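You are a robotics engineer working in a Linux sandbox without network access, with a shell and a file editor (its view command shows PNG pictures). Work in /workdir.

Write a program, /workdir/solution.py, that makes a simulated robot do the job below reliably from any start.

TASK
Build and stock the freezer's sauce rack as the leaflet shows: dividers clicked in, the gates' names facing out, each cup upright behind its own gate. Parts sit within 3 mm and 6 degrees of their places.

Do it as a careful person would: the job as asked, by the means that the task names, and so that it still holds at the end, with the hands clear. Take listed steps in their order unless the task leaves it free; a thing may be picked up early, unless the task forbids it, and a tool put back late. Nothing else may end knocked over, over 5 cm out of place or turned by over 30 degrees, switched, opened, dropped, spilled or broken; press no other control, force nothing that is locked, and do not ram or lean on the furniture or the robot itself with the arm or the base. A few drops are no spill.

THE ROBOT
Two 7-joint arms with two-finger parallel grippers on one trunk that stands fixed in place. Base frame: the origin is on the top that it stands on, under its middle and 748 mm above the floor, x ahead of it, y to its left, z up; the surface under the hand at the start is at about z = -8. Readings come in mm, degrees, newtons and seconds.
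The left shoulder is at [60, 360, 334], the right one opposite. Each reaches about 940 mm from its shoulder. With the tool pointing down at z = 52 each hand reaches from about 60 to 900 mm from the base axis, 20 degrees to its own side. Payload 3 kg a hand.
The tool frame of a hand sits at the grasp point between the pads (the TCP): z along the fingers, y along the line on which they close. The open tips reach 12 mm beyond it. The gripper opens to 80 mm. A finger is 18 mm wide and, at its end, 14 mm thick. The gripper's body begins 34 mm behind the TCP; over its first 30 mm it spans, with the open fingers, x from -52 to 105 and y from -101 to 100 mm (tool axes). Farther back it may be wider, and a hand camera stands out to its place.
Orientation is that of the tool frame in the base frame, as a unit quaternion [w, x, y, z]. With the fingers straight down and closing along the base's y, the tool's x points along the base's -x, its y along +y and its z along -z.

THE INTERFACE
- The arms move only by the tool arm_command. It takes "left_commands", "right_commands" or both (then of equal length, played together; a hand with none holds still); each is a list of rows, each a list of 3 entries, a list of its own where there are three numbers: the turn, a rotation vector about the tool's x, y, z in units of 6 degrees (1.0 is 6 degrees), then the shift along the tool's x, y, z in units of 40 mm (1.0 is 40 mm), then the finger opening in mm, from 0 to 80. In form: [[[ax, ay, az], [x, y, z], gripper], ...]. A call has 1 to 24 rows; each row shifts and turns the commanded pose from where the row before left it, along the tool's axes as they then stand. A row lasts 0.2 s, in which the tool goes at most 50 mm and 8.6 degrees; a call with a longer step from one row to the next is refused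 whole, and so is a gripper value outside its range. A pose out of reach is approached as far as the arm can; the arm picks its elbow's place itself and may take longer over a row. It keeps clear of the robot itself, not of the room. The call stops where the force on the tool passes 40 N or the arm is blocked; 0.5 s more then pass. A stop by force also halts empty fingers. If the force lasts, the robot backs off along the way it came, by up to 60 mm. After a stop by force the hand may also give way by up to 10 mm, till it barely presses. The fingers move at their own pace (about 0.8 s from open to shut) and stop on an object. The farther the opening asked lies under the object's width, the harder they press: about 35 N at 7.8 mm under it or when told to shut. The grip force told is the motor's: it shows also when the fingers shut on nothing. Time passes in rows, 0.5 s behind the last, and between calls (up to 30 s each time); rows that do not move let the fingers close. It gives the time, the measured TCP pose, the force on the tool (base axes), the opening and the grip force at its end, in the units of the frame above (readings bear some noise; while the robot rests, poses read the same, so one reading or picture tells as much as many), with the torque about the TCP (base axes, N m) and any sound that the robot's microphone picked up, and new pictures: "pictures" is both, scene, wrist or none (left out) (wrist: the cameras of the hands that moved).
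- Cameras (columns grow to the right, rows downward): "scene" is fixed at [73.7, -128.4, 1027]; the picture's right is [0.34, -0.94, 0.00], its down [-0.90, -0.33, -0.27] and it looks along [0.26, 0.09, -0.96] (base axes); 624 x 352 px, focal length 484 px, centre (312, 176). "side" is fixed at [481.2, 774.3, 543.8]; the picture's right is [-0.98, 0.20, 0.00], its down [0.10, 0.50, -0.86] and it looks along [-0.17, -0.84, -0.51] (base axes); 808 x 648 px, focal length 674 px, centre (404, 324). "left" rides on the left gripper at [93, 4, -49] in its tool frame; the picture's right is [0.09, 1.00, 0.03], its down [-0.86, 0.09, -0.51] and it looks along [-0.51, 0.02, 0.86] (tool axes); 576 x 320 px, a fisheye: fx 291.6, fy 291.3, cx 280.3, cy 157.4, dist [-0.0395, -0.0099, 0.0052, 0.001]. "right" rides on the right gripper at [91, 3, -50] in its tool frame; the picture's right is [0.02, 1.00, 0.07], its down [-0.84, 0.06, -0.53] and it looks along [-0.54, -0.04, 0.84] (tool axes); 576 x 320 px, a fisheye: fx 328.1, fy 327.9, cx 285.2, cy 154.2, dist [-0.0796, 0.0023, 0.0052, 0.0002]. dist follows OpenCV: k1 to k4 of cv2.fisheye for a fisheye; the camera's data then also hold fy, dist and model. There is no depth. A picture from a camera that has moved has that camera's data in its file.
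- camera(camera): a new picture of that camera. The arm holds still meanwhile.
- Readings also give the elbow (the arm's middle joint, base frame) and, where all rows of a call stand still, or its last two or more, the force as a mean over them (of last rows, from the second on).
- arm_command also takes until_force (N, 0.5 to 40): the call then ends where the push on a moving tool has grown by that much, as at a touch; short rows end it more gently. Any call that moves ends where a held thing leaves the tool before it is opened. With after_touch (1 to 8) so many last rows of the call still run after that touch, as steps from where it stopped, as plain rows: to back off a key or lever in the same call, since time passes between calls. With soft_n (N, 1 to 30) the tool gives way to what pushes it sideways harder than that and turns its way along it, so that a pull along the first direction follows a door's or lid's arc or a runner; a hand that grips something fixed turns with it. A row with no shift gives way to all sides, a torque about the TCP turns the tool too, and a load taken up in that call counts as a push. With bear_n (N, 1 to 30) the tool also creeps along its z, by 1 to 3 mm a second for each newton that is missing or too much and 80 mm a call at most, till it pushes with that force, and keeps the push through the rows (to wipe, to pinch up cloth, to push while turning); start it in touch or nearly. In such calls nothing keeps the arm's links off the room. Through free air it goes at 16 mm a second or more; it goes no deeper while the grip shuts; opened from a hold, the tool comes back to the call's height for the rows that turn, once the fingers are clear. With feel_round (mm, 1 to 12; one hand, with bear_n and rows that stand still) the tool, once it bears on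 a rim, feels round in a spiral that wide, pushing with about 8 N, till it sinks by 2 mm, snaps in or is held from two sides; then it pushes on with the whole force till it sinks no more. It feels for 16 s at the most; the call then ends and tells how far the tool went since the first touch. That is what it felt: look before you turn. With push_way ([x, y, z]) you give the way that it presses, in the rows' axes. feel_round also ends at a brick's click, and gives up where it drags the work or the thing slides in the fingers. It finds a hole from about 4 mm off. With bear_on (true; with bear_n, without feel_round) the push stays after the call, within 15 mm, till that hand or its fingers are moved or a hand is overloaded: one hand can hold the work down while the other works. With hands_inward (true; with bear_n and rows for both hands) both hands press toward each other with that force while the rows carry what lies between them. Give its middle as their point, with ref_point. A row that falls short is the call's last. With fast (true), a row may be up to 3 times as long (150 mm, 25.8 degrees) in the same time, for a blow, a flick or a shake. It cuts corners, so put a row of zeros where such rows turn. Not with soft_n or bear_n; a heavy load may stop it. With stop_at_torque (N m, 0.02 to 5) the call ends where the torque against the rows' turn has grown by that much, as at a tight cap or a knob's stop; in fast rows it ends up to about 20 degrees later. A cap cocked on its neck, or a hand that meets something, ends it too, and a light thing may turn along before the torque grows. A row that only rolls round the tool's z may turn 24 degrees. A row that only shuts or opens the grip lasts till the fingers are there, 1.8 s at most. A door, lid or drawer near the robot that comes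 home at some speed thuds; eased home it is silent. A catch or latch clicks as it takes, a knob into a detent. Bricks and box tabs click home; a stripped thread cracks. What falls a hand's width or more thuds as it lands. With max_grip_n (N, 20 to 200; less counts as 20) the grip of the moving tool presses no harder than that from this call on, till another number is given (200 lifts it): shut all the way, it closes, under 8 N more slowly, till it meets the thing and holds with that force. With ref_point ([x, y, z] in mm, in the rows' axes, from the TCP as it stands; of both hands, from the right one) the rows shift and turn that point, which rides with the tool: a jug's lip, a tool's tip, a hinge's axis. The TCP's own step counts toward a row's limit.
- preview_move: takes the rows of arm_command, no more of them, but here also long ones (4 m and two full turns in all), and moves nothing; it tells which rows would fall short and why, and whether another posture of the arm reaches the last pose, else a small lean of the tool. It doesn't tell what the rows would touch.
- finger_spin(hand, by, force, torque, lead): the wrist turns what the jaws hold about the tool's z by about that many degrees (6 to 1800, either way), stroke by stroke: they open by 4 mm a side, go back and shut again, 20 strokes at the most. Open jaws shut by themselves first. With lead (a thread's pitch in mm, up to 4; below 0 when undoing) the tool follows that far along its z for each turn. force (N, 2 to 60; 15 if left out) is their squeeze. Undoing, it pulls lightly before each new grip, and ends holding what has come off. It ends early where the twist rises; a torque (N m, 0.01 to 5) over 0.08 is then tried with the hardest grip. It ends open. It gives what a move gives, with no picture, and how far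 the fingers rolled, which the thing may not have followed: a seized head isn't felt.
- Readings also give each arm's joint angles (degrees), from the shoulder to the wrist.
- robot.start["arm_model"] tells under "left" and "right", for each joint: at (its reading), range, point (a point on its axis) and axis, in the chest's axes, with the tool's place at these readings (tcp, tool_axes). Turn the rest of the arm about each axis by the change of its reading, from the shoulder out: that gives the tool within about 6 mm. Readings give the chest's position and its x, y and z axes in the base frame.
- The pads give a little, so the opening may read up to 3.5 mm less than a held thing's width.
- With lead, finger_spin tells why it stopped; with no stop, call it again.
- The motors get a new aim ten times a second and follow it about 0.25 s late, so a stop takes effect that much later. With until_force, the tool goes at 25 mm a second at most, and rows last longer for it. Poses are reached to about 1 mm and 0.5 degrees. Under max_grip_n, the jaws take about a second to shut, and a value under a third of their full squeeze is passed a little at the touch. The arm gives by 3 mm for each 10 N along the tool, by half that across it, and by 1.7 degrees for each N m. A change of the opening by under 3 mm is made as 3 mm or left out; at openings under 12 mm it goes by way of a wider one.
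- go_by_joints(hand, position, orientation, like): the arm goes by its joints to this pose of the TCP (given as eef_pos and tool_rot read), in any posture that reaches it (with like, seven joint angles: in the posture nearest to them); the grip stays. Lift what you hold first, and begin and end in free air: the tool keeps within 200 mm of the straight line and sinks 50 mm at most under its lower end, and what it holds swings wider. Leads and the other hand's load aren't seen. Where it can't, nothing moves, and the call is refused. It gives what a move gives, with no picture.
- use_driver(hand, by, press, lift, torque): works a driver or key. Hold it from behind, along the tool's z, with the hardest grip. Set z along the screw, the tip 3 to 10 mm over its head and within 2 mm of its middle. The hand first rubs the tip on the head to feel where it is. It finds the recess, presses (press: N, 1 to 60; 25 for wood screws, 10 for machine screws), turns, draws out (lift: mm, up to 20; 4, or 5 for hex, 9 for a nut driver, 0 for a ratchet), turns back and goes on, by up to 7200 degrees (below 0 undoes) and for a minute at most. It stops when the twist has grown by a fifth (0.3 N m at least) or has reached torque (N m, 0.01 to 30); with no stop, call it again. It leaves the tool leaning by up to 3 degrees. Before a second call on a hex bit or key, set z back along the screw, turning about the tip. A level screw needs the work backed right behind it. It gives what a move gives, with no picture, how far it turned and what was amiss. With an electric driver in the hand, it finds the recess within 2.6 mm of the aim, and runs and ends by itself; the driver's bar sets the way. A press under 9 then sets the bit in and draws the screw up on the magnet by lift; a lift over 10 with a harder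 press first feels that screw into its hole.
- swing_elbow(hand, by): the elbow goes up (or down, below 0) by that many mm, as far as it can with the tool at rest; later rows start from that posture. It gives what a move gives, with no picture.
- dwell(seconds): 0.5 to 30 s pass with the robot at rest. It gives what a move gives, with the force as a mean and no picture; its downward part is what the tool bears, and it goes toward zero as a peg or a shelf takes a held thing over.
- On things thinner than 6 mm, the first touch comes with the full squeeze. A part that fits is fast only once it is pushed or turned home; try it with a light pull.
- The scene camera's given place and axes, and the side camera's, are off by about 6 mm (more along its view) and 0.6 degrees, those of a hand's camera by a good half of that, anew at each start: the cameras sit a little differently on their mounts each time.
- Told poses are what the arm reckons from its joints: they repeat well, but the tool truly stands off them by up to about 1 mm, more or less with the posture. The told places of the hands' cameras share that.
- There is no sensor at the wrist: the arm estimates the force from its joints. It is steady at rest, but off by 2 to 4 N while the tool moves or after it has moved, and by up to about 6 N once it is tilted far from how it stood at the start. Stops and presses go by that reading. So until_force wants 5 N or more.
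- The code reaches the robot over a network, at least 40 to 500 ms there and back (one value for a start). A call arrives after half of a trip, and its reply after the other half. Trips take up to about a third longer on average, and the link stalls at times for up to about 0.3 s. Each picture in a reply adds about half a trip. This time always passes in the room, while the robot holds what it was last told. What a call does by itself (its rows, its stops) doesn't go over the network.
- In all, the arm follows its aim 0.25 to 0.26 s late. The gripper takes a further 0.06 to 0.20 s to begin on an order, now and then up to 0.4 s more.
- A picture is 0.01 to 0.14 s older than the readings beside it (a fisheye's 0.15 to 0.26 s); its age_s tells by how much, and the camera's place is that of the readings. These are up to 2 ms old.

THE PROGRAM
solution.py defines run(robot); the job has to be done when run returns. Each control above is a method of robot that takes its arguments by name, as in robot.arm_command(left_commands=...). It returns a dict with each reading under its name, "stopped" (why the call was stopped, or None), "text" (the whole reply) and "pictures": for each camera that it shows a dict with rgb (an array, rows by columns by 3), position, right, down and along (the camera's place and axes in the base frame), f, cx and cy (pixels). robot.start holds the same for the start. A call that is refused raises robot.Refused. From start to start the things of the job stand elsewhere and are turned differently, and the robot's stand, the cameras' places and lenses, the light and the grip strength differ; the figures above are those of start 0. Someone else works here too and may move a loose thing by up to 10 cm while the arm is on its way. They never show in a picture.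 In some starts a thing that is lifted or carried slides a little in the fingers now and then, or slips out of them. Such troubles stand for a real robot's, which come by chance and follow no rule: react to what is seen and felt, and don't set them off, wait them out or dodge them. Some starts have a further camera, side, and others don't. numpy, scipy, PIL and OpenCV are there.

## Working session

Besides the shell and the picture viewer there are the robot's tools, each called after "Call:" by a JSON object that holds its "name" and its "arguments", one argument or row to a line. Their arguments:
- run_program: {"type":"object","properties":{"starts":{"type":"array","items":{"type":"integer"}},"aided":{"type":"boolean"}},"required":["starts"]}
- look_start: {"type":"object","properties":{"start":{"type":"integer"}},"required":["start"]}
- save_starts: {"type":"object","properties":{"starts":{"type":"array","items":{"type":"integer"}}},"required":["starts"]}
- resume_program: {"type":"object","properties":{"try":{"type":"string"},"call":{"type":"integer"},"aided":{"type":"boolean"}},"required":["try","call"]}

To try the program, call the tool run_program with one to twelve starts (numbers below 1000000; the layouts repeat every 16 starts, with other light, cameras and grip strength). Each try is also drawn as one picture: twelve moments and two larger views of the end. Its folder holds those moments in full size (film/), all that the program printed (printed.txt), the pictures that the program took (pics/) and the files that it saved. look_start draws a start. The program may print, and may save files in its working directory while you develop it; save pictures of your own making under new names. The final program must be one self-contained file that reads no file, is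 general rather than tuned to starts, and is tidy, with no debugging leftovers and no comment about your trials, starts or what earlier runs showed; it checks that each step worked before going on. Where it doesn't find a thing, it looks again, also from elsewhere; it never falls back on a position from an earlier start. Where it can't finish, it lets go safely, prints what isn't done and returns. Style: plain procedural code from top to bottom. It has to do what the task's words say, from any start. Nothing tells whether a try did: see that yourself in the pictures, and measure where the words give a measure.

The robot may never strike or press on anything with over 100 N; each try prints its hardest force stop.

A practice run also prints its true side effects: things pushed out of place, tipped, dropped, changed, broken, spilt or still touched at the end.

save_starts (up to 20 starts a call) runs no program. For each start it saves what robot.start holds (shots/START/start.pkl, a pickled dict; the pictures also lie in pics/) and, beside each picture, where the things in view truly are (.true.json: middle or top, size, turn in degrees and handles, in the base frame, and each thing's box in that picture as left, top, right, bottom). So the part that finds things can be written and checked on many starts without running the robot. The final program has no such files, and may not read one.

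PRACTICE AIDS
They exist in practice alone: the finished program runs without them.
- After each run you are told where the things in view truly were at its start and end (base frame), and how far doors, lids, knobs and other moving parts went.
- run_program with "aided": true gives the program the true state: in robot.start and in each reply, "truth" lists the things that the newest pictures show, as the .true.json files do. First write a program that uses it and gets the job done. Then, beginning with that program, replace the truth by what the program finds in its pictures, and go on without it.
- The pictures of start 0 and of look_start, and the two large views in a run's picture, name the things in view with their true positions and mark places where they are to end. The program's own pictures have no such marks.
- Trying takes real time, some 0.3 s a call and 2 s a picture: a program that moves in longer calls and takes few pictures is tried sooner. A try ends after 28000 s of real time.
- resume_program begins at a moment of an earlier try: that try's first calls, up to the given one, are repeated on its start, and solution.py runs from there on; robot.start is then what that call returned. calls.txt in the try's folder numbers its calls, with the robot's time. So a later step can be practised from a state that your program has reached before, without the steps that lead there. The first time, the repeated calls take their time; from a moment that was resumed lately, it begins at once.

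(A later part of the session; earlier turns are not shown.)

View /workdir/v/sc0.png

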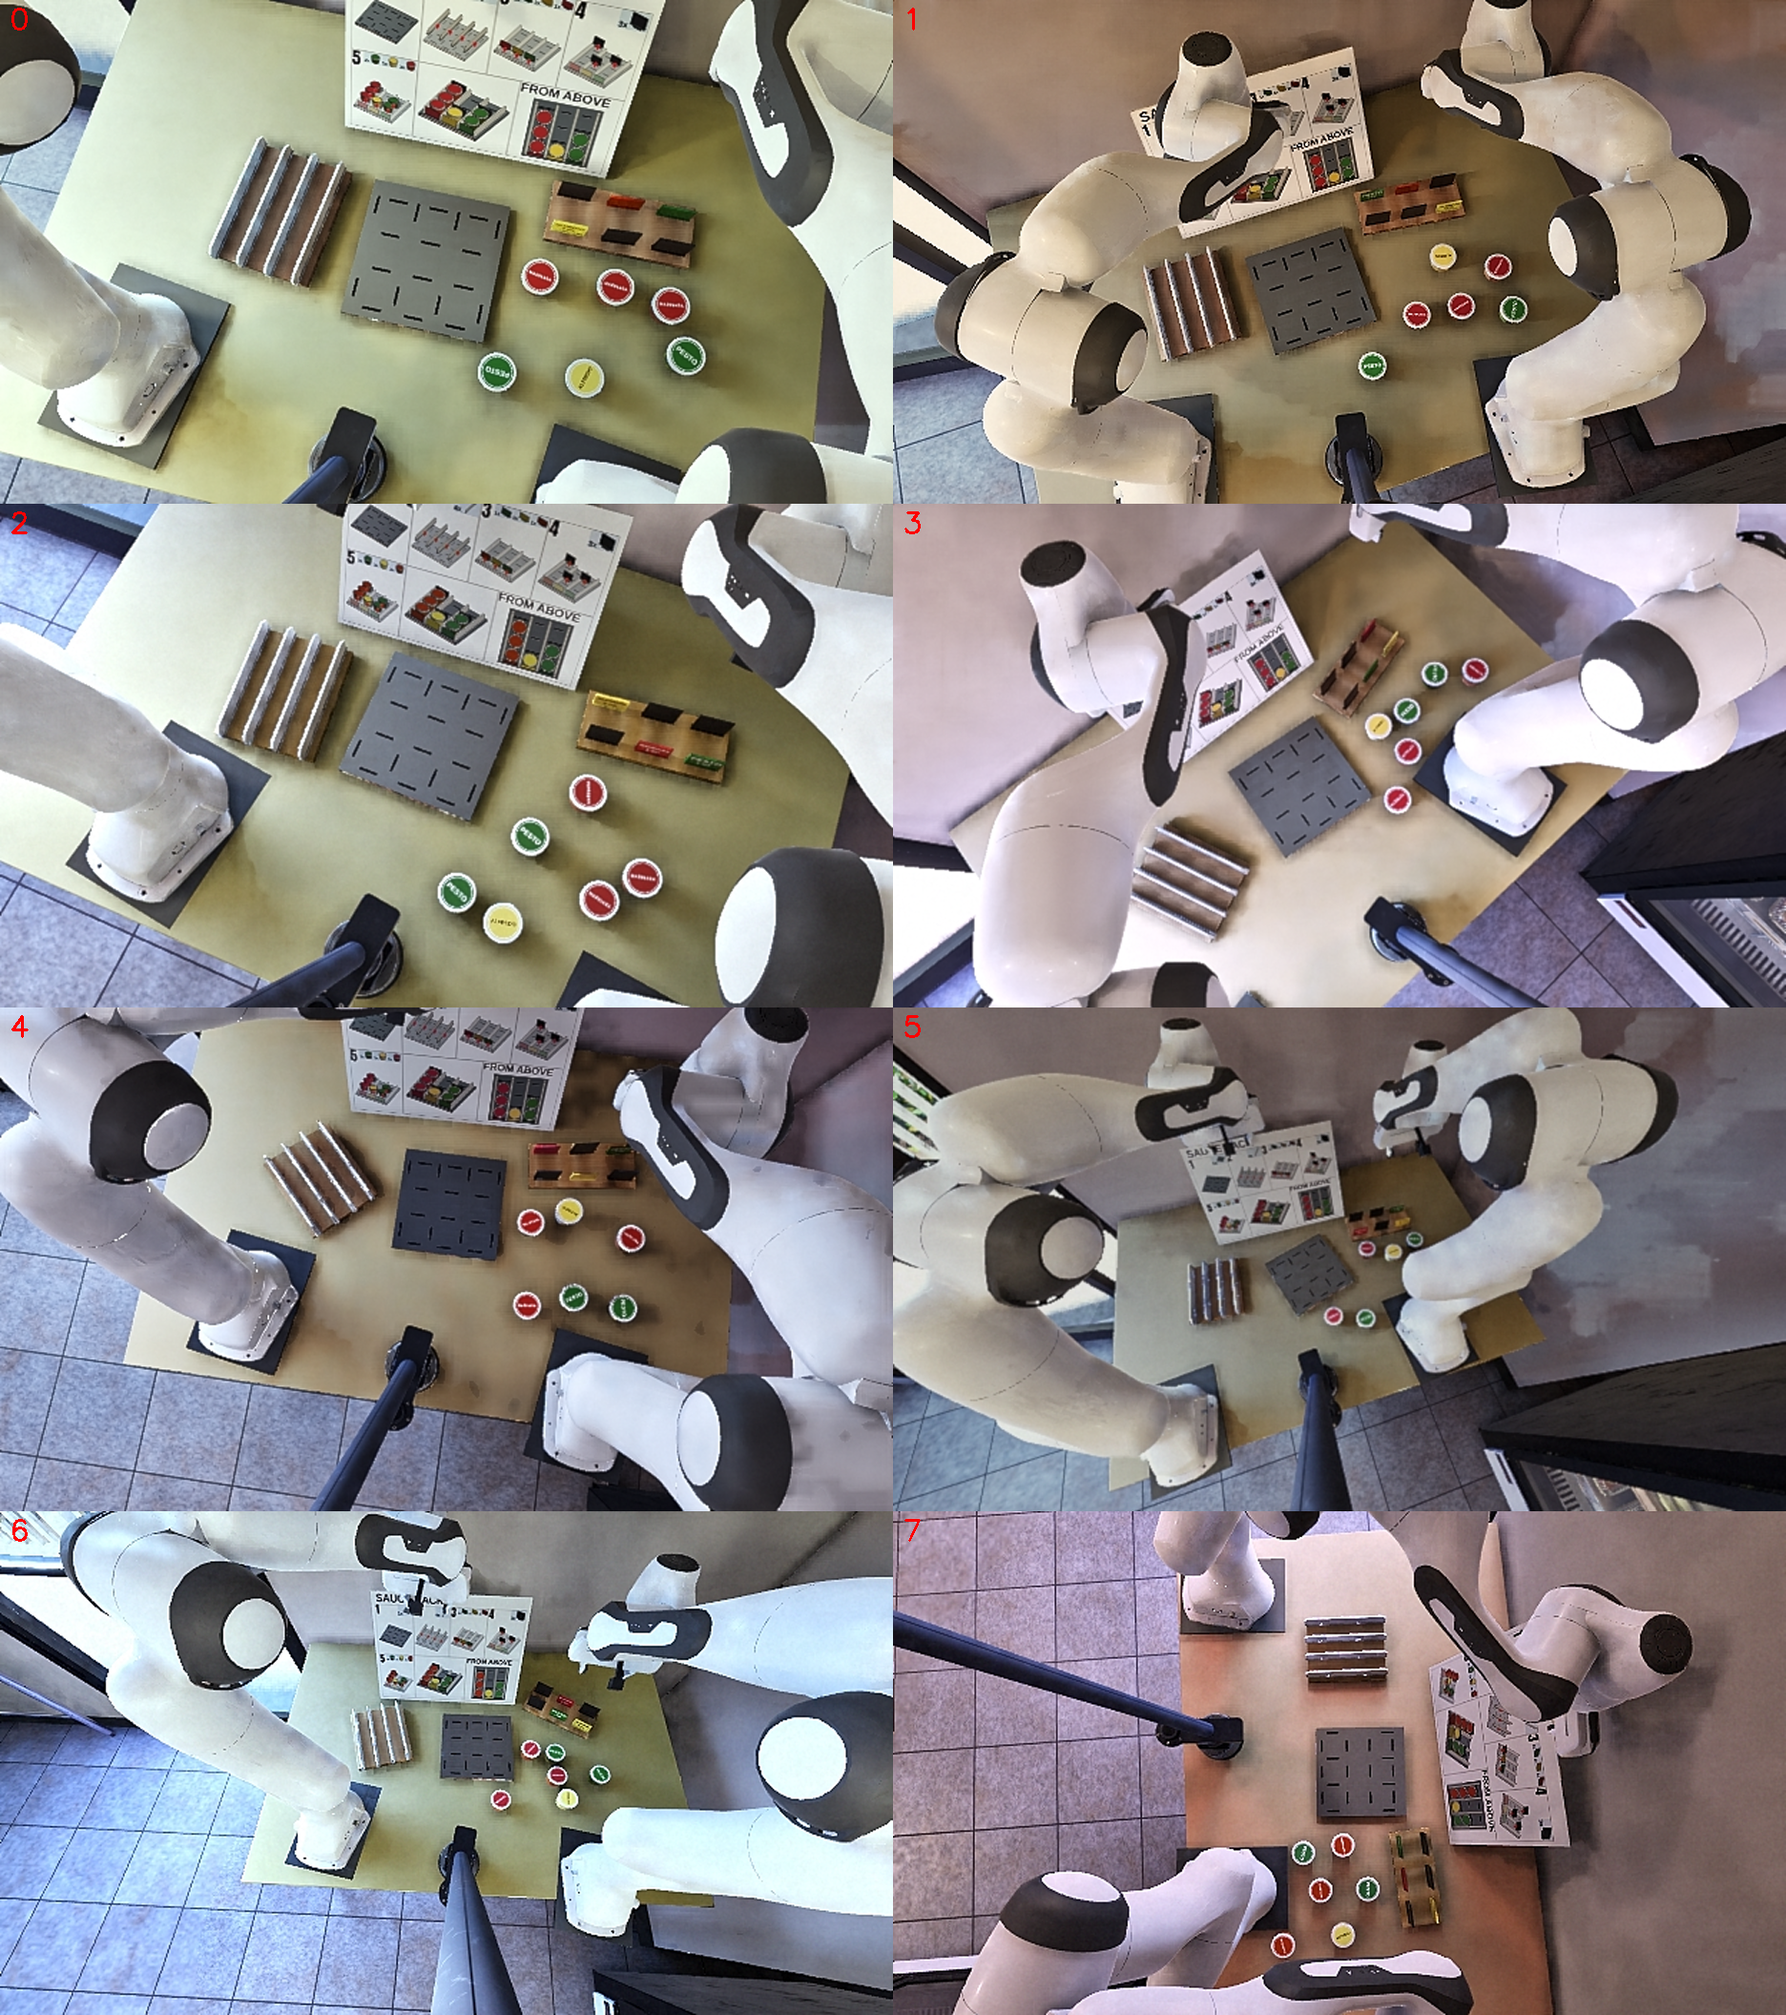

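View /workdir/v/sc1.png

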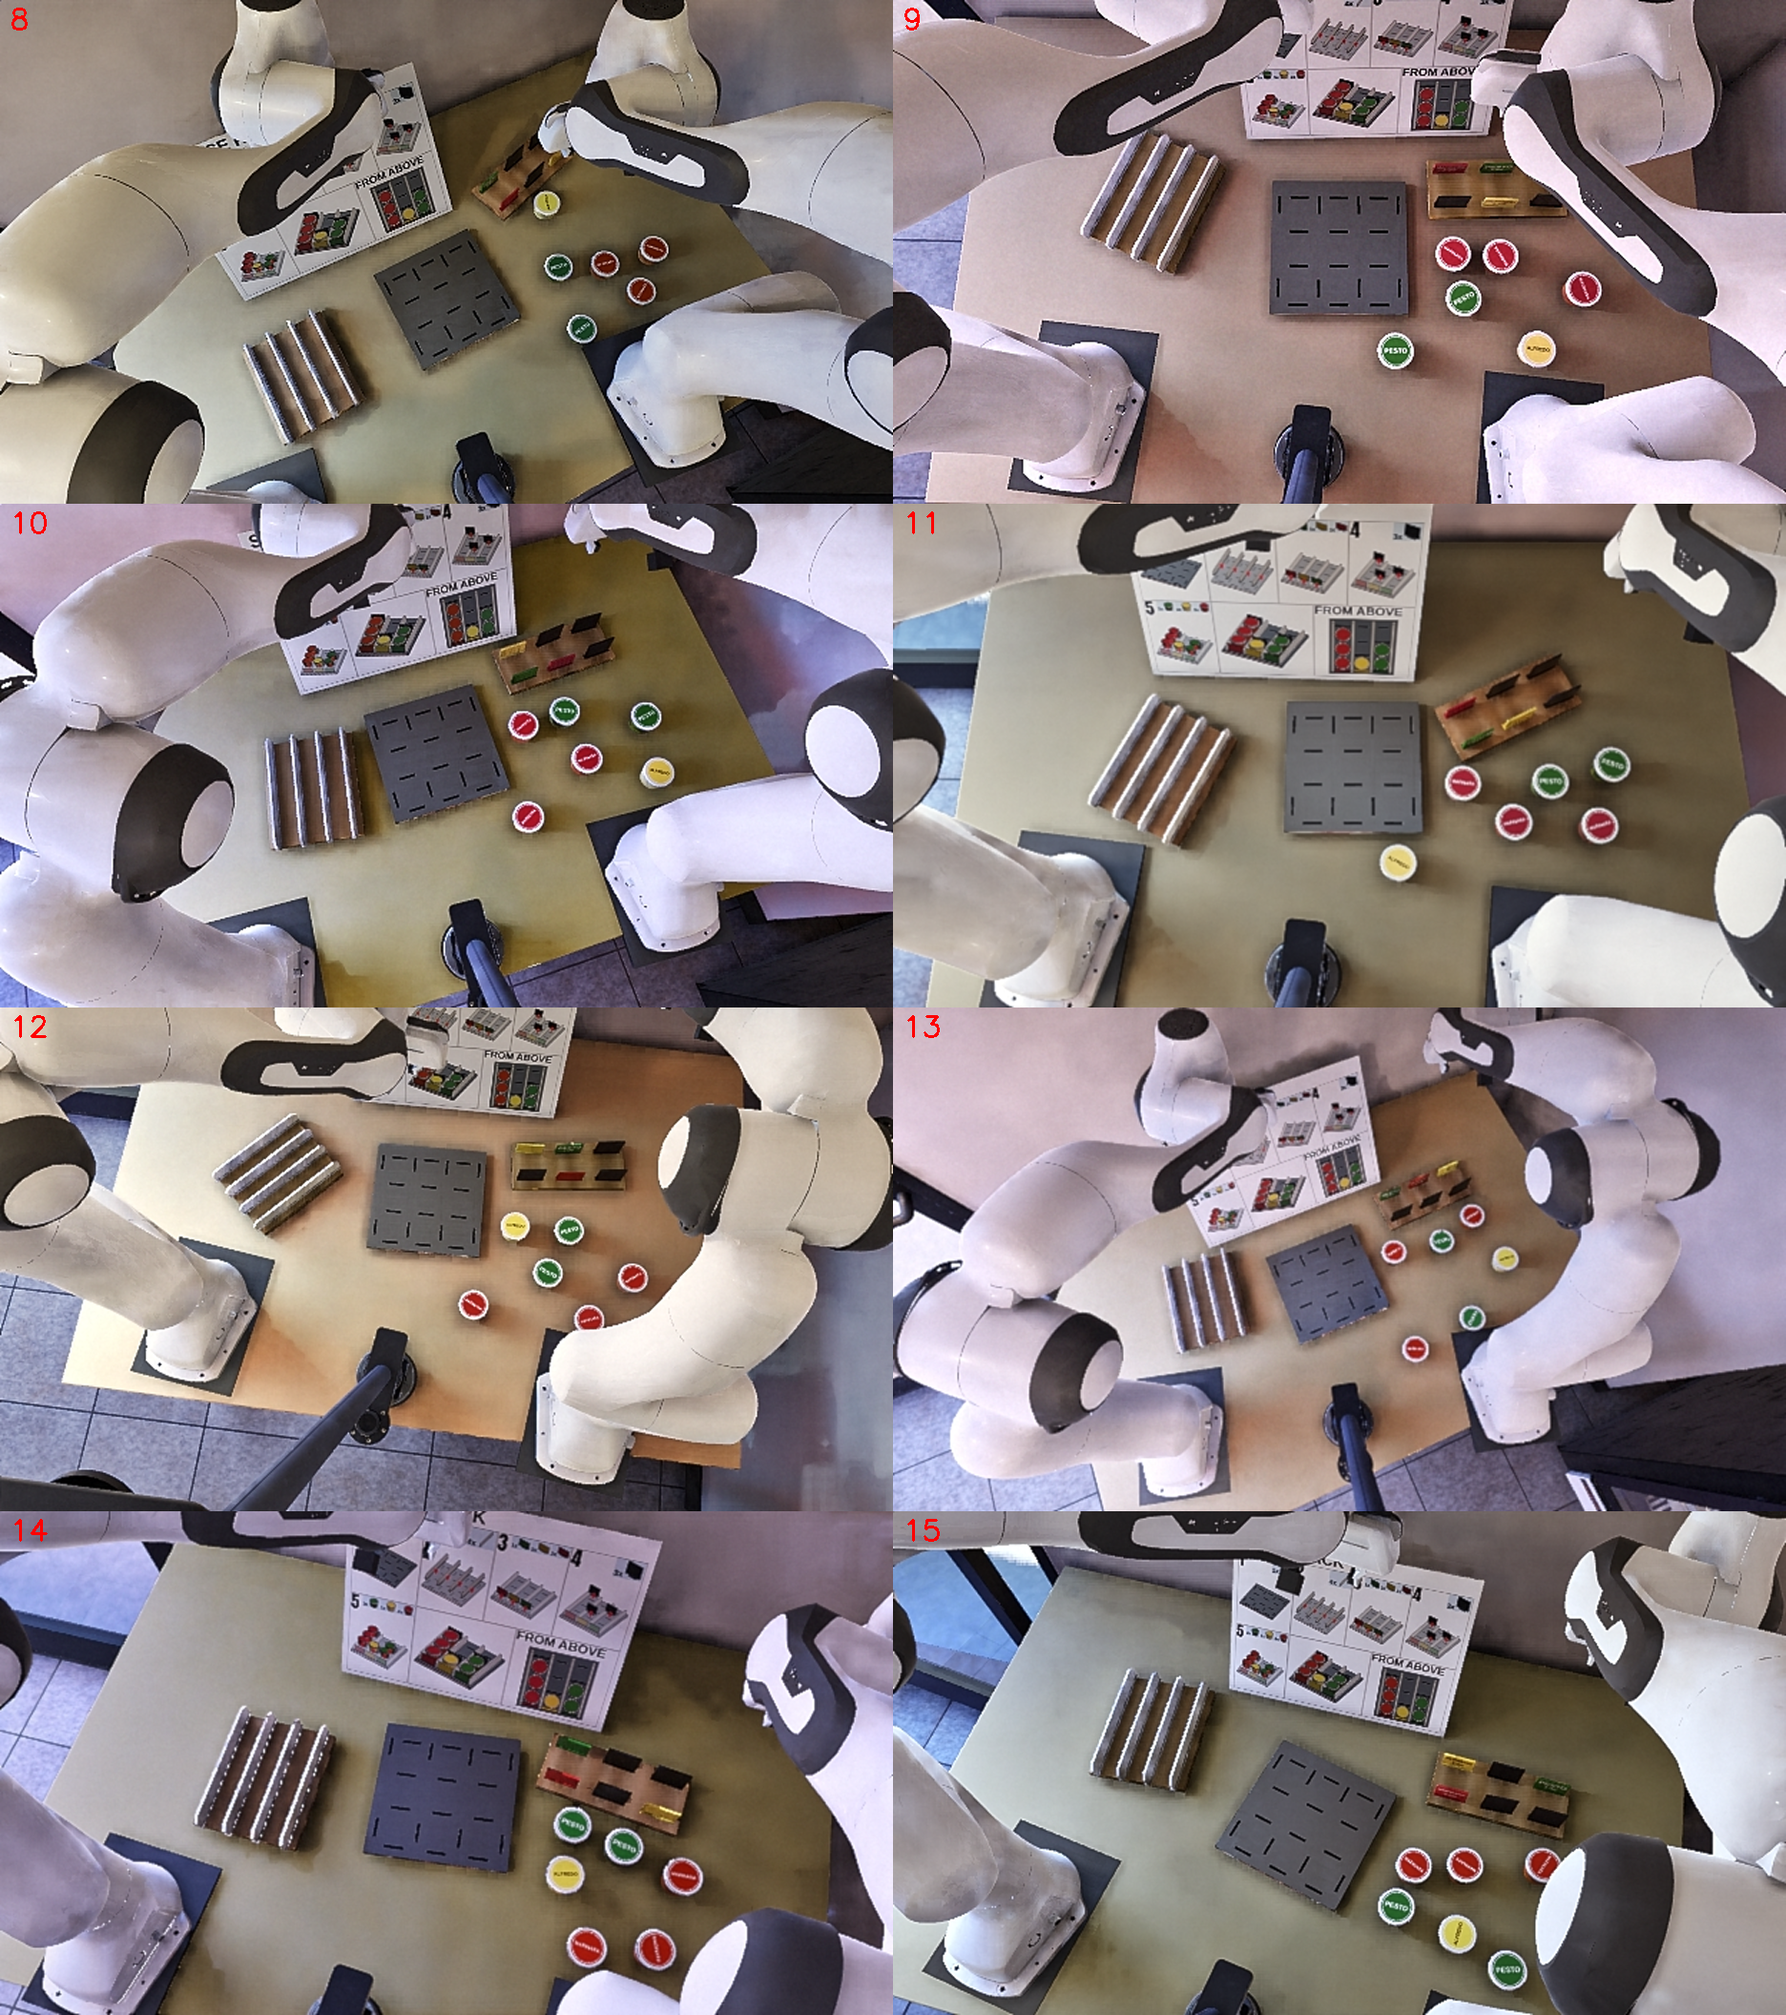

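```bash
cd /workdir; python3 -c "
import json,glob
for i in range(16):
    T={}
    for f in glob.glob(f'shots/{i}/pics/*.true.json'):
        for t in json.load(open(f))['things']:
            T[(t['name'],tuple(t['centre']))]=t
    print('--',i,len(T))
    for kind in ['divider','gate','stop','cup']:
        L=[t for k,t in sorted(T.items()) if kind in k[0]]
        print(' ',kind,L[0]['size'],L[0]['foot_top_z'],' '.join('%s(%d,%d,%d)'%(t['name'][0],t['centre'][0],t['centre'][1],t['yaw']) for t in L))
    print([t for k,t in T.items() if not any(x in k[0] for x in ['divider','gate','stop','cup'])])
"
```

```text
-- 0 16
  divider [10.0, 207.0, 41.0] [-3.0, 38.0] w(316,314,92) w(317,269,92) w(319,224,92) w(320,178,91)
  gate [53.0, 10.0, 42.0] [-3.0, 39.0] g(524,-338,98) r(513,-260,101) y(444,-190,-82)
  stop [53.0, 10.0, 57.0] [-3.0, 54.0] b(455,-268,-78) b(465,-346,-82) b(502,-182,98)
  cup [55.0, 55.0, 41.0] [-8.0, 34.0] g(195,-156,93) g(311,-407,-111) r(352,-171,-93) r(375,-282,-88) r(376,-367,-75) y(230,-278,-10)
[]
-- 1 16
  divider [10.0, 202.0, 40.0] [-4.0, 36.0] w(331,358,101) w(340,314,101) w(348,271,101) w(357,227,101)
  gate [52.0, 10.0, 41.0] [-4.0, 37.0] g(531,-109,-83) r(537,-186,94) y(485,-267,-86)
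  stop [52.0, 10.0, 56.0] [-4.0, 52.0] b(474,-113,94) b(479,-190,95) b(543,-263,-86)
  cup [54.0, 54.0, 40.0] [-9.0, 32.0] g(167,-58,-91) g(244,-355,-21) r(257,-161,-100) r(264,-252,-65) r(336,-342,-37) y(372,-234,87)
[]
-- 2 16
  divider [9.0, 199.0, 40.0] [3.0, 43.0] w(267,379,103) w(276,337,102) w(286,294,103) w(296,252,103)
  gate [51.0, 9.0, 41.0] [3.0, 44.0] g(483,-299,-77) r(465,-225,-77) y(503,-138,-76)
  stop [51.0, 9.0, 55.0] [3.0, 58.0] b(448,-151,103) b(521,-211,-77) b(538,-285,103)
  cup [53.0, 53.0, 40.0] [-1.0, 38.0] g(137,-72,-104) g(256,-125,-101) r(223,-248,-97) r(280,-287,-70) r(354,-168,26) y(132,-147,-71)
[]
-- 3 16
  divider [10.0, 202.0, 40.0] [-5.0, 36.0] w(365,248,104) w(376,205,104) w(386,162,104) w(397,118,104)
  gate [52.0, 10.0, 41.0] [-5.0, 37.0] g(370,-392,94) r(432,-465,94) y(375,-469,94)
  stop [52.0, 10.0, 56.0] [-5.0, 51.0] b(364,-315,-86) b(422,-311,-86) b(427,-388,94)
  cup [54.0, 54.0, 40.0] [-9.0, 31.0] g(252,-363,-96) g(256,-468,122) r(154,-199,-98) r(193,-529,-2) r(198,-294,-92) y(278,-299,-93)
[]
-- 4 16
  divider [10.0, 205.0, 41.0] [-4.0, 37.0] w(260,346,142) w(296,319,142) w(331,291,142) w(367,264,142)
  gate [53.0, 10.0, 42.0] [-4.0, 38.0] g(556,-287,-70) r(511,-137,107) y(477,-229,106)
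  stop [53.0, 10.0, 57.0] [-4.0, 52.0] b(455,-154,-73) b(500,-304,-77) b(534,-212,-70)
  cup [55.0, 55.0, 41.0] [-9.0, 32.0] g(223,-271,-50) g(231,-370,-161) r(179,-185,-74) r(346,-148,-52) r(373,-352,-111) y(392,-217,76)
[]
-- 5 16
  divider [9.0, 199.0, 40.0] [-2.0, 38.0] w(369,149,83) w(374,193,83) w(379,236,83) w(384,279,83)
  gate [51.0, 9.0, 41.0] [-2.0, 38.0] g(445,-448,-96) r(405,-292,-96) y(389,-442,84)
  stop [51.0, 9.0, 55.0] [-2.0, 53.0] b(397,-367,84) b(454,-373,84) b(462,-298,-96)
  cup [53.0, 53.0, 40.0] [-6.0, 33.0] g(117,-188,-88) g(306,-446,-111) r(156,-102,-82) r(175,-453,-165) r(330,-283,-103) y(289,-360,-89)
[]
-- 6 16
  divider [10.0, 204.0, 41.0] [4.0, 45.0] w(288,373,116) w(307,332,116) w(327,292,116) w(347,252,116)
  gate [53.0, 10.0, 42.0] [4.0, 46.0] g(506,-216,-108) r(562,-234,-108) y(483,-290,-108)
  stop [53.0, 10.0, 56.0] [4.0, 60.0] b(530,-142,72) b(538,-308,72) b(586,-160,72)
  cup [55.0, 55.0, 41.0] [-1.0, 40.0] g(323,-347,36) g(365,-216,-95) r(186,-79,-41) r(292,-227,-78) r(360,-143,-33) y(230,-261,4)
[]
-- 7 16
  divider [9.0, 197.0, 39.0] [-2.0, 38.0] w(305,277,91) w(306,234,91) w(307,148,91) w(307,191,91)
  gate [51.0, 9.0, 40.0] [-2.0, 38.0] g(420,-266,-83) r(428,-341,97) y(493,-409,97)
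  stop [51.0, 9.0, 54.0] [-2.0, 53.0] b(437,-415,97) b(476,-260,97) b(484,-334,97)
  cup [53.0, 53.0, 39.0] [-6.0, 33.0] g(198,-275,-106) g(342,-359,-93) r(150,-478,105) r(236,-359,-83) r(288,-259,-80) y(284,-458,23)
[]
-- 8 16
  divider [9.0, 199.0, 40.0] [-4.0, 35.0] w(274,310,100) w(282,267,100) w(290,224,100) w(297,181,100)
  gate [51.0, 9.0, 41.0] [-4.0, 36.0] g(537,-222,-65) r(485,-246,115) y(549,-384,115)
  stop [51.0, 9.0, 55.0] [-4.0, 51.0] b(517,-315,-65) b(569,-291,-65) b(601,-360,115)
  cup [53.0, 53.0, 40.0] [-9.0, 31.0] g(185,-267,-76) g(312,-277,-95) r(214,-404,-54) r(283,-469,-131) r(288,-364,-95) y(447,-312,-14)
[]
-- 9 16
  divider [10.0, 208.0, 42.0] [2.0, 44.0] w(355,240,73) w(368,284,73) w(382,327,73) w(396,371,73)
  gate [53.0, 10.0, 43.0] [2.0, 45.0] g(489,-254,-82) r(479,-176,-83) y(430,-262,-86)
  stop [53.0, 10.0, 57.0] [2.0, 60.0] b(420,-183,-83) b(440,-340,-87) b(499,-333,97)
  cup [55.0, 55.0, 42.0] [-2.0, 40.0] g(170,-114,-83) g(263,-213,-56) r(299,-400,-156) r(333,-191,-119) r(337,-266,36) y(197,-332,-91)
[]
-- 10 16
  divider [10.0, 209.0, 42.0] [2.0, 44.0] w(340,146,85) w(344,192,85) w(348,238,85) w(352,283,85)
  gate [54.0, 10.0, 43.0] [2.0, 45.0] g(465,-232,97) r(474,-311,96) y(524,-225,96)
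  stop [54.0, 10.0, 58.0] [2.0, 60.0] b(482,-390,96) b(533,-305,-80) b(542,-384,93)
  cup [56.0, 56.0, 42.0] [-2.0, 40.0] g(321,-429,-77) g(370,-282,-112) r(191,-155,-59) r(269,-293,-83) r(362,-198,-65) y(211,-412,-118)
[]
-- 11 16
  divider [9.0, 195.0, 39.0] [-5.0, 34.0] w(253,194,70) w(268,234,70) w(282,275,70) w(296,315,70)
  gate [50.0, 9.0, 40.0] [-5.0, 35.0] g(376,-221,-57) r(423,-191,123) y(416,-284,-58)
  stop [50.0, 9.0, 54.0] [-5.0, 49.0] b(457,-346,119) b(463,-253,-57) b(503,-316,-57)
  cup [52.0, 52.0, 39.0] [-9.0, 30.0] g(318,-332,-85) g(356,-424,-103) r(251,-281,-71) r(260,-407,-66) r(301,-203,-92) y(172,-118,-112)
[]
-- 12 16
  divider [9.0, 199.0, 40.0] [2.0, 41.0] w(285,252,55) w(310,288,55) w(335,323,55) w(360,359,55)
  gate [51.0, 9.0, 41.0] [2.0, 42.0] g(506,-229,-73) r(451,-243,104) y(487,-156,101)
  stop [51.0, 9.0, 55.0] [2.0, 57.0] b(432,-169,104) b(469,-317,104) b(524,-303,106)
  cup [53.0, 53.0, 40.0] [-3.0, 37.0] g(251,-239,-105) g(340,-261,-60) r(160,-121,-109) r(185,-329,-62) r(280,-392,-46) y(324,-162,-81)
[]
-- 13 16
  divider [10.0, 209.0, 42.0] [3.0, 45.0] w(301,356,98) w(308,311,98) w(314,265,98) w(321,220,98)
  gate [54.0, 10.0, 43.0] [3.0, 46.0] g(510,-180,-76) r(533,-256,-73) y(557,-332,107)
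  stop [54.0, 10.0, 58.0] [3.0, 61.0] b(453,-198,107) b(476,-274,-73) b(500,-350,110)
  cup [56.0, 56.0, 42.0] [-2.0, 40.0] g(178,-307,140) g(368,-277,-83) r(129,-168,-101) r(357,-162,115) r(421,-363,-67) y(305,-416,-82)
[]
-- 14 16
  divider [10.0, 208.0, 42.0] [-4.0, 38.0] w(308,323,93) w(311,277,93) w(313,232,93) w(315,186,93)
  gate [53.0, 10.0, 43.0] [-4.0, 39.0] g(509,-198,86) r(450,-195,86) y(440,-353,86)
  stop [53.0, 10.0, 57.0] [-4.0, 54.0] b(445,-274,86) b(499,-357,86) b(504,-278,86)
  cup [55.0, 55.0, 42.0] [-8.0, 34.0] g(366,-310,-98) g(376,-229,-96) r(206,-290,-93) r(232,-384,-158) r(348,-402,-85) y(298,-236,-73)
[]
-- 15 16
  divider [10.0, 205.0, 41.0] [2.0, 43.0] w(369,389,101) w(377,345,101) w(386,300,101) w(394,256,101)
  gate [53.0, 10.0, 42.0] [2.0, 44.0] g(529,-342,-84) r(456,-193,-84) y(514,-187,-84)
  stop [53.0, 10.0, 57.0] [2.0, 59.0] b(463,-270,99) b(471,-348,96) b(522,-265,-84)
  cup [55.0, 55.0, 41.0] [-2.0, 39.0] g(219,-353,-66) g(245,-173,-83) r(315,-176,-108) r(345,-249,76) r(390,-362,165) y(241,-270,2)
[]
```

```bash
cd /workdir; cat > lib0.py <<'EOF'
import numpy as np, cv2, pickle
from scipy.spatial.transform import Rotation as Rot

DOWN = np.diag([-1.0, 1.0, -1.0])
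S = {}

def rz(a): return Rot.from_euler('z', a, degrees=True).as_matrix()
def ry(a): return Rot.from_euler('y', a, degrees=True).as_matrix()
def rx(a): return Rot.from_euler('x', a, degrees=True).as_matrix()
def tool(yaw=0, pitch=0):
    # pitch>0: fingers lean toward the heading
    return rz(yaw) @ ry(-pitch) @ DOWN
def pose(h):
    r = S['r']
    w, x, y, z = r[h + '_tool_rot']
    return np.array(r[h + '_eef_pos'], float), Rot.from_quat([x, y, z, w]).as_matrix()
def rows_to(p, R, p1, R1, g, step=45, turn=8):
    rv = Rot.from_matrix(R.T @ R1).as_rotvec()
    n = int(max(1, np.ceil(np.linalg.norm(p1 - p) / step), np.ceil(np.degrees(np.linalg.norm(rv)) / turn)))
    out = []
    for i in range(n):
        Ri = R @ Rot.from_rotvec(rv * i / n).as_matrix()
        out.append([(np.degrees(rv) / n / 6).tolist(), (Ri.T @ (p1 - p) / n / 40).tolist(), float(g)])
    return out
def move(robot, h, way, g, step=45, turn=8, **kw):
    p, R = pose(h)
    rows = []
    for p1, R1 in way:
        p1 = np.array(p1, float)
        rows += rows_to(p, R, p1, R1, g, step, turn)
        p, R = p1, R1
    for i in range(0, len(rows), 24):
        r = robot.arm_command(**{h + '_commands': rows[i:i + 24]}, **kw)
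        S['r'] = r
        if r['stopped']:
            print('stopped', r['stopped']); break
    q, Q = pose(h)
    print(h, 'goal', p.round(1), 'err', (q - p).round(2), np.degrees(Rot.from_matrix(Q @ R.T).as_rotvec()).round(2), 'F', r[h + '_ft_force'], 'j', r[h + '_joint angles'], 't', r['t'])
    return r
def cam_in_tool(robot, h):
    r = robot.start
    w, x, y, z = r[h + '_tool_rot']
    R = Rot.from_quat([x, y, z, w]).as_matrix(); p = np.array(r[h + '_eef_pos'])
    c = r['pictures'][h]
    return R.T @ (c['position'] - p), R.T @ np.array([c['right'], c['down'], c['along']]).T
def view_pose(robot, h, target, dist, yaw, pitch):
    cp, cR = cam_in_tool(robot, h)
    R = tool(yaw, pitch)
    return np.array(target, float) - R @ cR[:, 2] * dist - R @ cp, R
PICS = []
def snap(robot, h, name):
    r = robot.camera(camera=h)
    PICS.append((name, r['pictures'][h], r.get('truth')))
    pickle.dump(PICS, open('pics.pkl', 'wb'))
    return r
EOF
cat lib0.py > solution.py; cat >> solution.py <<'EOF'
def run(robot):
    S['r'] = robot.start
    L, Rr = 'left', 'right'
    move(robot, Rr, [([400, -400, 330], tool(0))], 80)
    move(robot, L, [([450, 165, 330], tool(0))], 80)
    for i, (t, d, yaw, pit) in enumerate([([620, 50, 110], 300, 0, 20), ([590, -50, 60], 200, 0, 10), ([590, 80, 60], 200, 0, 10), ([660, -30, 160], 200, 0, 10), ([660, 90, 160], 200, 0, 10)]):
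        move(robot, L, [view_pose(robot, L, t, d, yaw, pit)], 80)
        r = snap(robot, L, 'leaf%d' % i)
    print(r['text'], r.keys())
    move(robot, L, [([400, 50, 250], tool(0))], 80)
    for i, (t, d, yaw, pit) in enumerate([([320, 5, 0], 280, 0, -25), ([300, 5, 0], 230, 0, 0), ([220, 5, 0], 170, 0, 0), ([318, 246, 20], 260, 0, -25), ([230, 246, 20], 170, 0, 0), ([318, 314, 20], 220, -90, 25), ([250, 314, 20], 170, -90, 25)]):
        p, R = view_pose(robot, L, t, d, yaw, pit)
        print(p)
        p[2] = max(p[2], 75)
        move(robot, L, [(p, R)], 80)
        snap(robot, L, 'a%d' % i)
    move(robot, L, [([300, 400, 250], tool(0))], 80)
    for i, (t, d, yaw, pit) in enumerate([([485, -265, 20], 240, 10, -25), ([485, -265, 20], 220, 10, 10), ([444, -190, 20], 170, 10, 20), ([455, -268, 20], 170, 10, 20), ([300, -280, 20], 300, 10, -25), ([352, -171, 20], 170, 40, 20)]):
        p, R = view_pose(robot, Rr, t, d, yaw, pit)
        print(p)
        p[2] = max(p[2], 85)
        move(robot, Rr, [(p, R)], 80)
        snap(robot, Rr, 'b%d' % i)
    r = move(robot, Rr, [([400, -400, 330], tool(0))], 80)
    print(r['text'], r.keys())
EOF
```

```text
(no output)
```

Call:
{"name": "run_program", "arguments": {
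  "starts": [0],
  "aided": true
}}

```text
start 0: the program ran to its end; ended at 40 s after 41 calls; force stops 0; side effects: none; picture: runs/002_start0/film.png
truly, at the start (base frame, mm): red marinara gate middle [513.0, -260.0, 18.0], turned 101.0 degrees; black back stop middle [502.0, -182.0, 25.0], turned 98.0 degrees; red marinara cup middle [375.0, -282.0, 13.0], turned -88.0 degrees; red marinara cup middle [352.0, -171.0, 13.0], turned -93.0 degrees; red marinara cup middle [376.0, -367.0, 13.0], turned -75.0 degrees; yellow alfredo gate middle [444.0, -190.0, 18.0], turned -82.0 degrees; black back stop middle [455.0, -268.0, 25.0], turned -78.0 degrees; yellow alfredo cup middle [230.0, -278.0, 13.0], turned -10.0 degrees; green pesto gate middle [524.0, -338.0, 18.0], turned 98.0 degrees; black back stop middle [465.0, -346.0, 25.0], turned -82.0 degrees; green pesto cup middle [311.0, -407.0, 13.0], turned -111.0 degrees; green pesto cup middle [195.0, -156.0, 13.0], turned 93.0 degrees; white divider middle [316.0, 314.0, 17.0], turned 92.0 degrees; white divider middle [317.0, 269.0, 17.0], turned 92.0 degrees; white divider middle [319.0, 224.0, 17.0], turned 92.0 degrees; white divider middle [320.0, 178.0, 17.0], turned 91.0 degrees
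truly, at the end (base frame, mm): red marinara gate middle [513.0, -260.0, 18.0], turned 101.0 degrees; black back stop middle [502.0, -182.0, 25.0], turned 98.0 degrees; red marinara cup middle [375.0, -282.0, 13.0], turned -88.0 degrees; red marinara cup middle [352.0, -171.0, 13.0], turned -93.0 degrees; red marinara cup middle [376.0, -367.0, 13.0], turned -75.0 degrees; yellow alfredo gate middle [444.0, -190.0, 18.0], turned -82.0 degrees; black back stop middle [455.0, -268.0, 25.0], turned -78.0 degrees; yellow alfredo cup middle [230.0, -278.0, 13.0], turned -10.0 degrees; green pesto gate middle [524.0, -338.0, 18.0], turned 98.0 degrees; black back stop middle [465.0, -346.0, 25.0], turned -82.0 degrees; green pesto cup middle [311.0, -407.0, 13.0], turned -111.0 degrees; green pesto cup middle [195.0, -156.0, 13.0], turned 93.0 degrees; white divider middle [316.0, 314.0, 17.0], turned 92.0 degrees; white divider middle [317.0, 269.0, 17.0], turned 92.0 degrees; white divider middle [319.0, 224.0, 17.0], turned 92.0 degrees; white divider middle [320.0, 178.0, 17.0], turned 91.0 degrees
15  148.69238582]
right goal [ 433.5 -266.7  148.7] err [-1.24 -0.71 -0.19] [ 0.31 -0.34 -0.07] F [1.3, -0.8, 2.1] j [7.5, -8.4, 7.2, 165.6, 1.6, 12.4, 3.2] t 31.4
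[ 410.6786233  -190.71665376  107.44309272]
right goal [ 410.7 -190.7  107.4] err [ 0.02 -0.18 -0.24] [-0.41  0.08  0.18] F [-0.2, -2.1, 2.5] j [-32.4, 7.4, 45.7, 155.6, -96.0, 6.3, 96.8] t 33.6
[ 421.6786233  -268.71665376  107.44309272]
right goal [ 421.7 -268.7  107.4] err [ 0.32 -1.08 -0.14] [0.32 0.03 0.08] F [1.5, 0.1, 1.7] j [-40.1, 7.3, 38.7, 154.8, -110.4, 0.1, 97.9] t 34.8
[ 319.48899496 -265.61116428  233.90803814]
right goal [ 319.5 -265.6  233.9] err [  95.41   -3.19 -117.91] [  7.25 -41.1   -0.15] F [-2.0, 1.1, 2.3] j [-38.0, 0.6, 37.8, 164.0, -69.7, -2.7, 60.0] t 36.3
[ 323.50116817 -188.28132871  107.44309272]
right goal [ 323.5 -188.3  107.4] err [-0.4  -0.42 -0.14] [-0.   -0.25  0.27] F [0.4, -1.6, 1.1] j [-57.6, 6.6, 75.3, 157.8, -143.2, -2.4, 119.8] t 37.9
right goal [ 400. -400.  330.] err [ -70.8  195.7 -206.5] [  6.56 -17.57  36.66] F [-0.8, -0.6, 1.9] j [-97.7, 2.2, 112.5, 157.1, -141.2, -8.8, 119.8] t 39.5
t: 39.5
left_eef_pos: [271.4, 247.1, 141.3]
left_tool_rot: [-0.052, 0.023, 0.998, -0.001]
left_ft_force: [-0.1, -0.9, -1.6]
left_torque: [-0.02, -0.05, -0.05]
left_opening: 80.0
left_grasp_force: 0.1
left_joint angles: [-31.2, -98.5, 86.3, 173.5, 84.8, 104.3, -27.8]
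left_elbow: [-165.0, 127.1, 292.0]
right_eef_pos: [329.2, -204.3, 123.5]
right_tool_rot: [0.15, -0.313, 0.936, 0.056]
right_ft_force: [-0.8, -0.6, 1.9]
right_torque: [0.0, 0.12, 0.01]
right_opening: 80.0
right_grasp_force: 0.1
right_joint angles: [-97.7, 2.2, 112.5, 157.1, -141.2, -8.8, 119.8]
right_elbow: [137.9, -351.0, 650.9]
right hand out of reach, approached as far as the arm can: row 1 (row 1: joint 7 at its end (1 is at the shoulder); short by 16.0 mm and 2.0 degrees)
right joints allow a turn about the tool's z of: [40.0, -350.0]
chest position: [0.1, 0.1, 334.0]
chest axes: [[1.0, 0.0, 0.0], [0.0, 1.0, 0.0], [0.0, 0.0, 1.0]] dict_keys(['stopped', 'text', 't', 'left_eef_pos', 'left_tool_rot', 'left_ft_force', 'left_torque', 'left_opening', 'left_grasp_force', 'left_joint angles', 'left_elbow', 'right_eef_pos', 'right_tool_rot', 'right_ft_force', 'right_torque', 'right_opening', 'right_grasp_force', 'right_joint angles', 'right_elbow', 'right hand out of reach, approached as far as the arm can', "right joints allow a turn about the tool's z of", 'chest position', 'chest axes', 'truth', 'pictures'])
```

```bash
cd /workdir; ls runs/002_start0 runs/002_start0/pics | head -70; grep -E "goal|stopped" runs/002_start0/printed.txt; head -5 runs/002_start0/calls.txt | cut -c1-300
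```

```text
runs/002_start0:
calls.txt
film
film.png
pics
pics.pkl
printed.txt
solution.py

runs/002_start0/pics:
000_left.json
000_left.png
000_right.json
000_right.png
000_scene.json
000_scene.png
000_side.json
000_side.png
004_left.json
004_left.png
007_left.json
007_left.png
009_left.json
009_left.png
011_left.json
011_left.png
014_left.json
014_left.png
017_left.json
017_left.png
020_left.json
020_left.png
022_left.json
022_left.png
024_left.json
024_left.png
027_left.json
027_left.png
029_left.json
029_left.png
031_left.json
031_left.png
034_right.json
034_right.png
037_right.json
037_right.png
039_right.json
039_right.png
041_right.json
041_right.png
043_right.json
043_right.png
046_right.json
046_right.png
right goal [ 400. -400.  330.] err [-0.5 -0.4  0.1] [ 0.   -0.23  0.  ] F [0.8, 0.4, 2.5] j [-2.8, -37.5, -3.7, 154.1, -2.6, 63.3, -4.6] t 1.6
left goal [450. 165. 330.] err [ 0.2  0.9 -0.1] [ 0.11 -0.11  0.  ] F [-0.8, -1.2, -1.1] j [19.0, -19.2, 7.1, 139.4, 2.6, 59.6, 24.4] t 3.4
left goal [492.2  38.1 285.6] err [ 0.32 -0.98  0.15] [-0.06  0.42  0.34] F [-0.8, 0.8, 0.6] j [18.3, -4.4, 20.2, 135.5, -18.8, 34.5, 53.1] t 4.8
left goal [559.8 -59.4 179.3] err [-0.74 -0.49  0.37] [ 0.13 -0.33 -0.22] F [-1.7, 0.3, -0.3] j [22.3, 26.5, 20.0, 109.4, -24.4, 40.1, 57.5] t 6.4
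left goal [559.8  70.6 179.3] err [-0.34  0.71 -0.33] [-0.42 -0.1  -0.5 ] F [-0.8, -1.7, -0.2] j [10.7, 14.9, 19.5, 127.4, -18.6, 30.8, 44.3] t 7.8
left goal [629.8 -39.4 279.3] err [ 1.96 -0.49  0.07] [0.08 0.24 0.35] F [0.1, -0.8, -0.7] j [18.7, 26.1, 20.7, 94.0, -18.3, 54.9, 46.8] t 9.6
left goal [629.8  80.6 279.3] err [-0.24 -0.29 -0.83] [0.1  0.24 0.12] F [-0.8, -1.2, 0.1] j [8.8, 14.4, 19.3, 111.2, -12.7, 47.2, 35.4] t 11.7
taken dict_keys(['stopped', 'text', 'taken', 'truth', 'pictures'])
left goal [400.  50. 250.] err [ 0.5  0.6 -0.8] [ 0.   -0.46  0.11] F [-2.2, -1.3, -0.5] j [15.8, -9.5, 26.5, 141.8, 5.5, 46.5, 38.3] t 14.5
left goal [355.7  -6.4 194.6] err [0.55 0.72 0.07] [ 0.04  0.18 -0.36] F [1.3, -0.8, 0.0] j [17.9, 9.0, 27.6, 128.8, 15.3, 62.2, 36.0] t 15.9
left goal [275.7  -5.2 148.5] err [-1.39  0.17 -0.44] [ 0.11 -0.11  0.23] F [1.1, -0.9, -0.4] j [25.7, -1.1, 34.1, 151.9, 1.0, 29.0, 59.1] t 17.5
left goal [226.3  -3.7  97. ] err [ 0.45 -0.14  0.42] [-0.23  0.   -0.34] F [-0.7, -1.3, 0.1] j [29.0, 6.4, 34.0, 156.0, -10.9, 18.8, 72.8] t 18.8
left goal [355.7 235.1 194.7] err [-0.85  0.52  0.47] [-0.2  -0.18  0.16] F [-1.0, -2.9, -1.5] j [5.6, -12.9, 13.4, 152.6, 11.9, 64.3, 10.7] t 21.0
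left goal [236.3 237.3 117. ] err [28.85 -0.54 18.52] [0.23 5.96 0.23] F [-0.4, -1.5, -1.8] j [-27.4, -88.5, 85.1, 173.8, 82.6, 94.6, -21.0] t 24.8
left goal [308.1 390.5 138.7] err [ -40.98 -150.84   -3.12] [24.2  23.93 85.78] F [0.0, -2.3, -1.0] j [-28.8, -98.7, 87.9, 173.7, 86.7, 104.3, -24.7] t 25.8
left goal [241.3 349.2 110.6] err [  26.66 -109.33   25.12] [24.48 23.72 84.88] F [-1.1, -2.1, -1.0] j [-29.2, -98.5, 87.9, 173.5, 86.5, 104.2, -25.9] t 26.8
left goal [300. 400. 250.] err [ -28.6 -152.8 -108.8] [-0.11  5.96 -2.64] F [-0.2, -2.2, -2.0] j [-31.2, -98.7, 86.4, 173.5, 84.9, 104.4, -27.8] t 27.8
right goal [ 512.6 -251.9  174.5] err [0.9  0.75 0.63] [ 0.16  0.3  -0.17] F [1.0, -1.0, 2.1] j [6.7, 13.1, 6.3, 123.8, 0.2, 68.4, 3.3] t 29.6
right goal [ 433.5 -266.7  148.7] err [-1.24 -0.71 -0.19] [ 0.31 -0.34 -0.07] F [1.3, -0.8, 2.1] j [7.5, -8.4, 7.2, 165.6, 1.6, 12.4, 3.2] t 31.4
right goal [ 410.7 -190.7  107.4] err [ 0.02 -0.18 -0.24] [-0.41  0.08  0.18] F [-0.2, -2.1, 2.5] j [-32.4, 7.4, 45.7, 155.6, -96.0, 6.3, 96.8] t 33.6
right goal [ 421.7 -268.7  107.4] err [ 0.32 -1.08 -0.14] [0.32 0.03 0.08] F [1.5, 0.1, 1.7] j [-40.1, 7.3, 38.7, 154.8, -110.4, 0.1, 97.9] t 34.8
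right goal [ 319.5 -265.6  233.9] err [  95.41   -3.19 -117.91] [  7.25 -41.1   -0.15] F [-2.0, 1.1, 2.3] j [-38.0, 0.6, 37.8, 164.0, -69.7, -2.7, 60.0] t 36.3
right goal [ 323.5 -188.3  107.4] err [-0.4  -0.42 -0.14] [-0.   -0.25  0.27] F [0.4, -1.6, 1.1] j [-57.6, 6.6, 75.3, 157.8, -143.2, -2.4, 119.8] t 37.9
right goal [ 400. -400.  330.] err [ -70.8  195.7 -206.5] [  6.56 -17.57  36.66] F [-0.8, -0.6, 1.9] j [-97.7, 2.2, 112.5, 157.1, -141.2, -8.8, 119.8] t 39.5
chest axes: [[1.0, 0.0, 0.0], [0.0, 1.0, 0.0], [0.0, 0.0, 1.0]] dict_keys(['stopped', 'text', 't', 'left_eef_pos', 'left_tool_rot', 'left_ft_force', 'left_torque', 'left_opening', 'left_grasp_force', 'left_joint angles', 'left_elbow', 'right_eef_pos', 'right_tool_rot', 'right_ft_force', 'right_torque', 'right_opening', 'right_grasp_force', 'right_joint angles', 'right_elbow', 'right hand out of reach, approached as far as the arm can', "right joints allow a turn about the tool's z of", 'chest position', 'chest axes', 'truth', 'pictures'])
1 1.6 s arm_command
2 3.4 s arm_command
3 4.8 s arm_command
4 4.9 s camera
5 6.4 s arm_command
```

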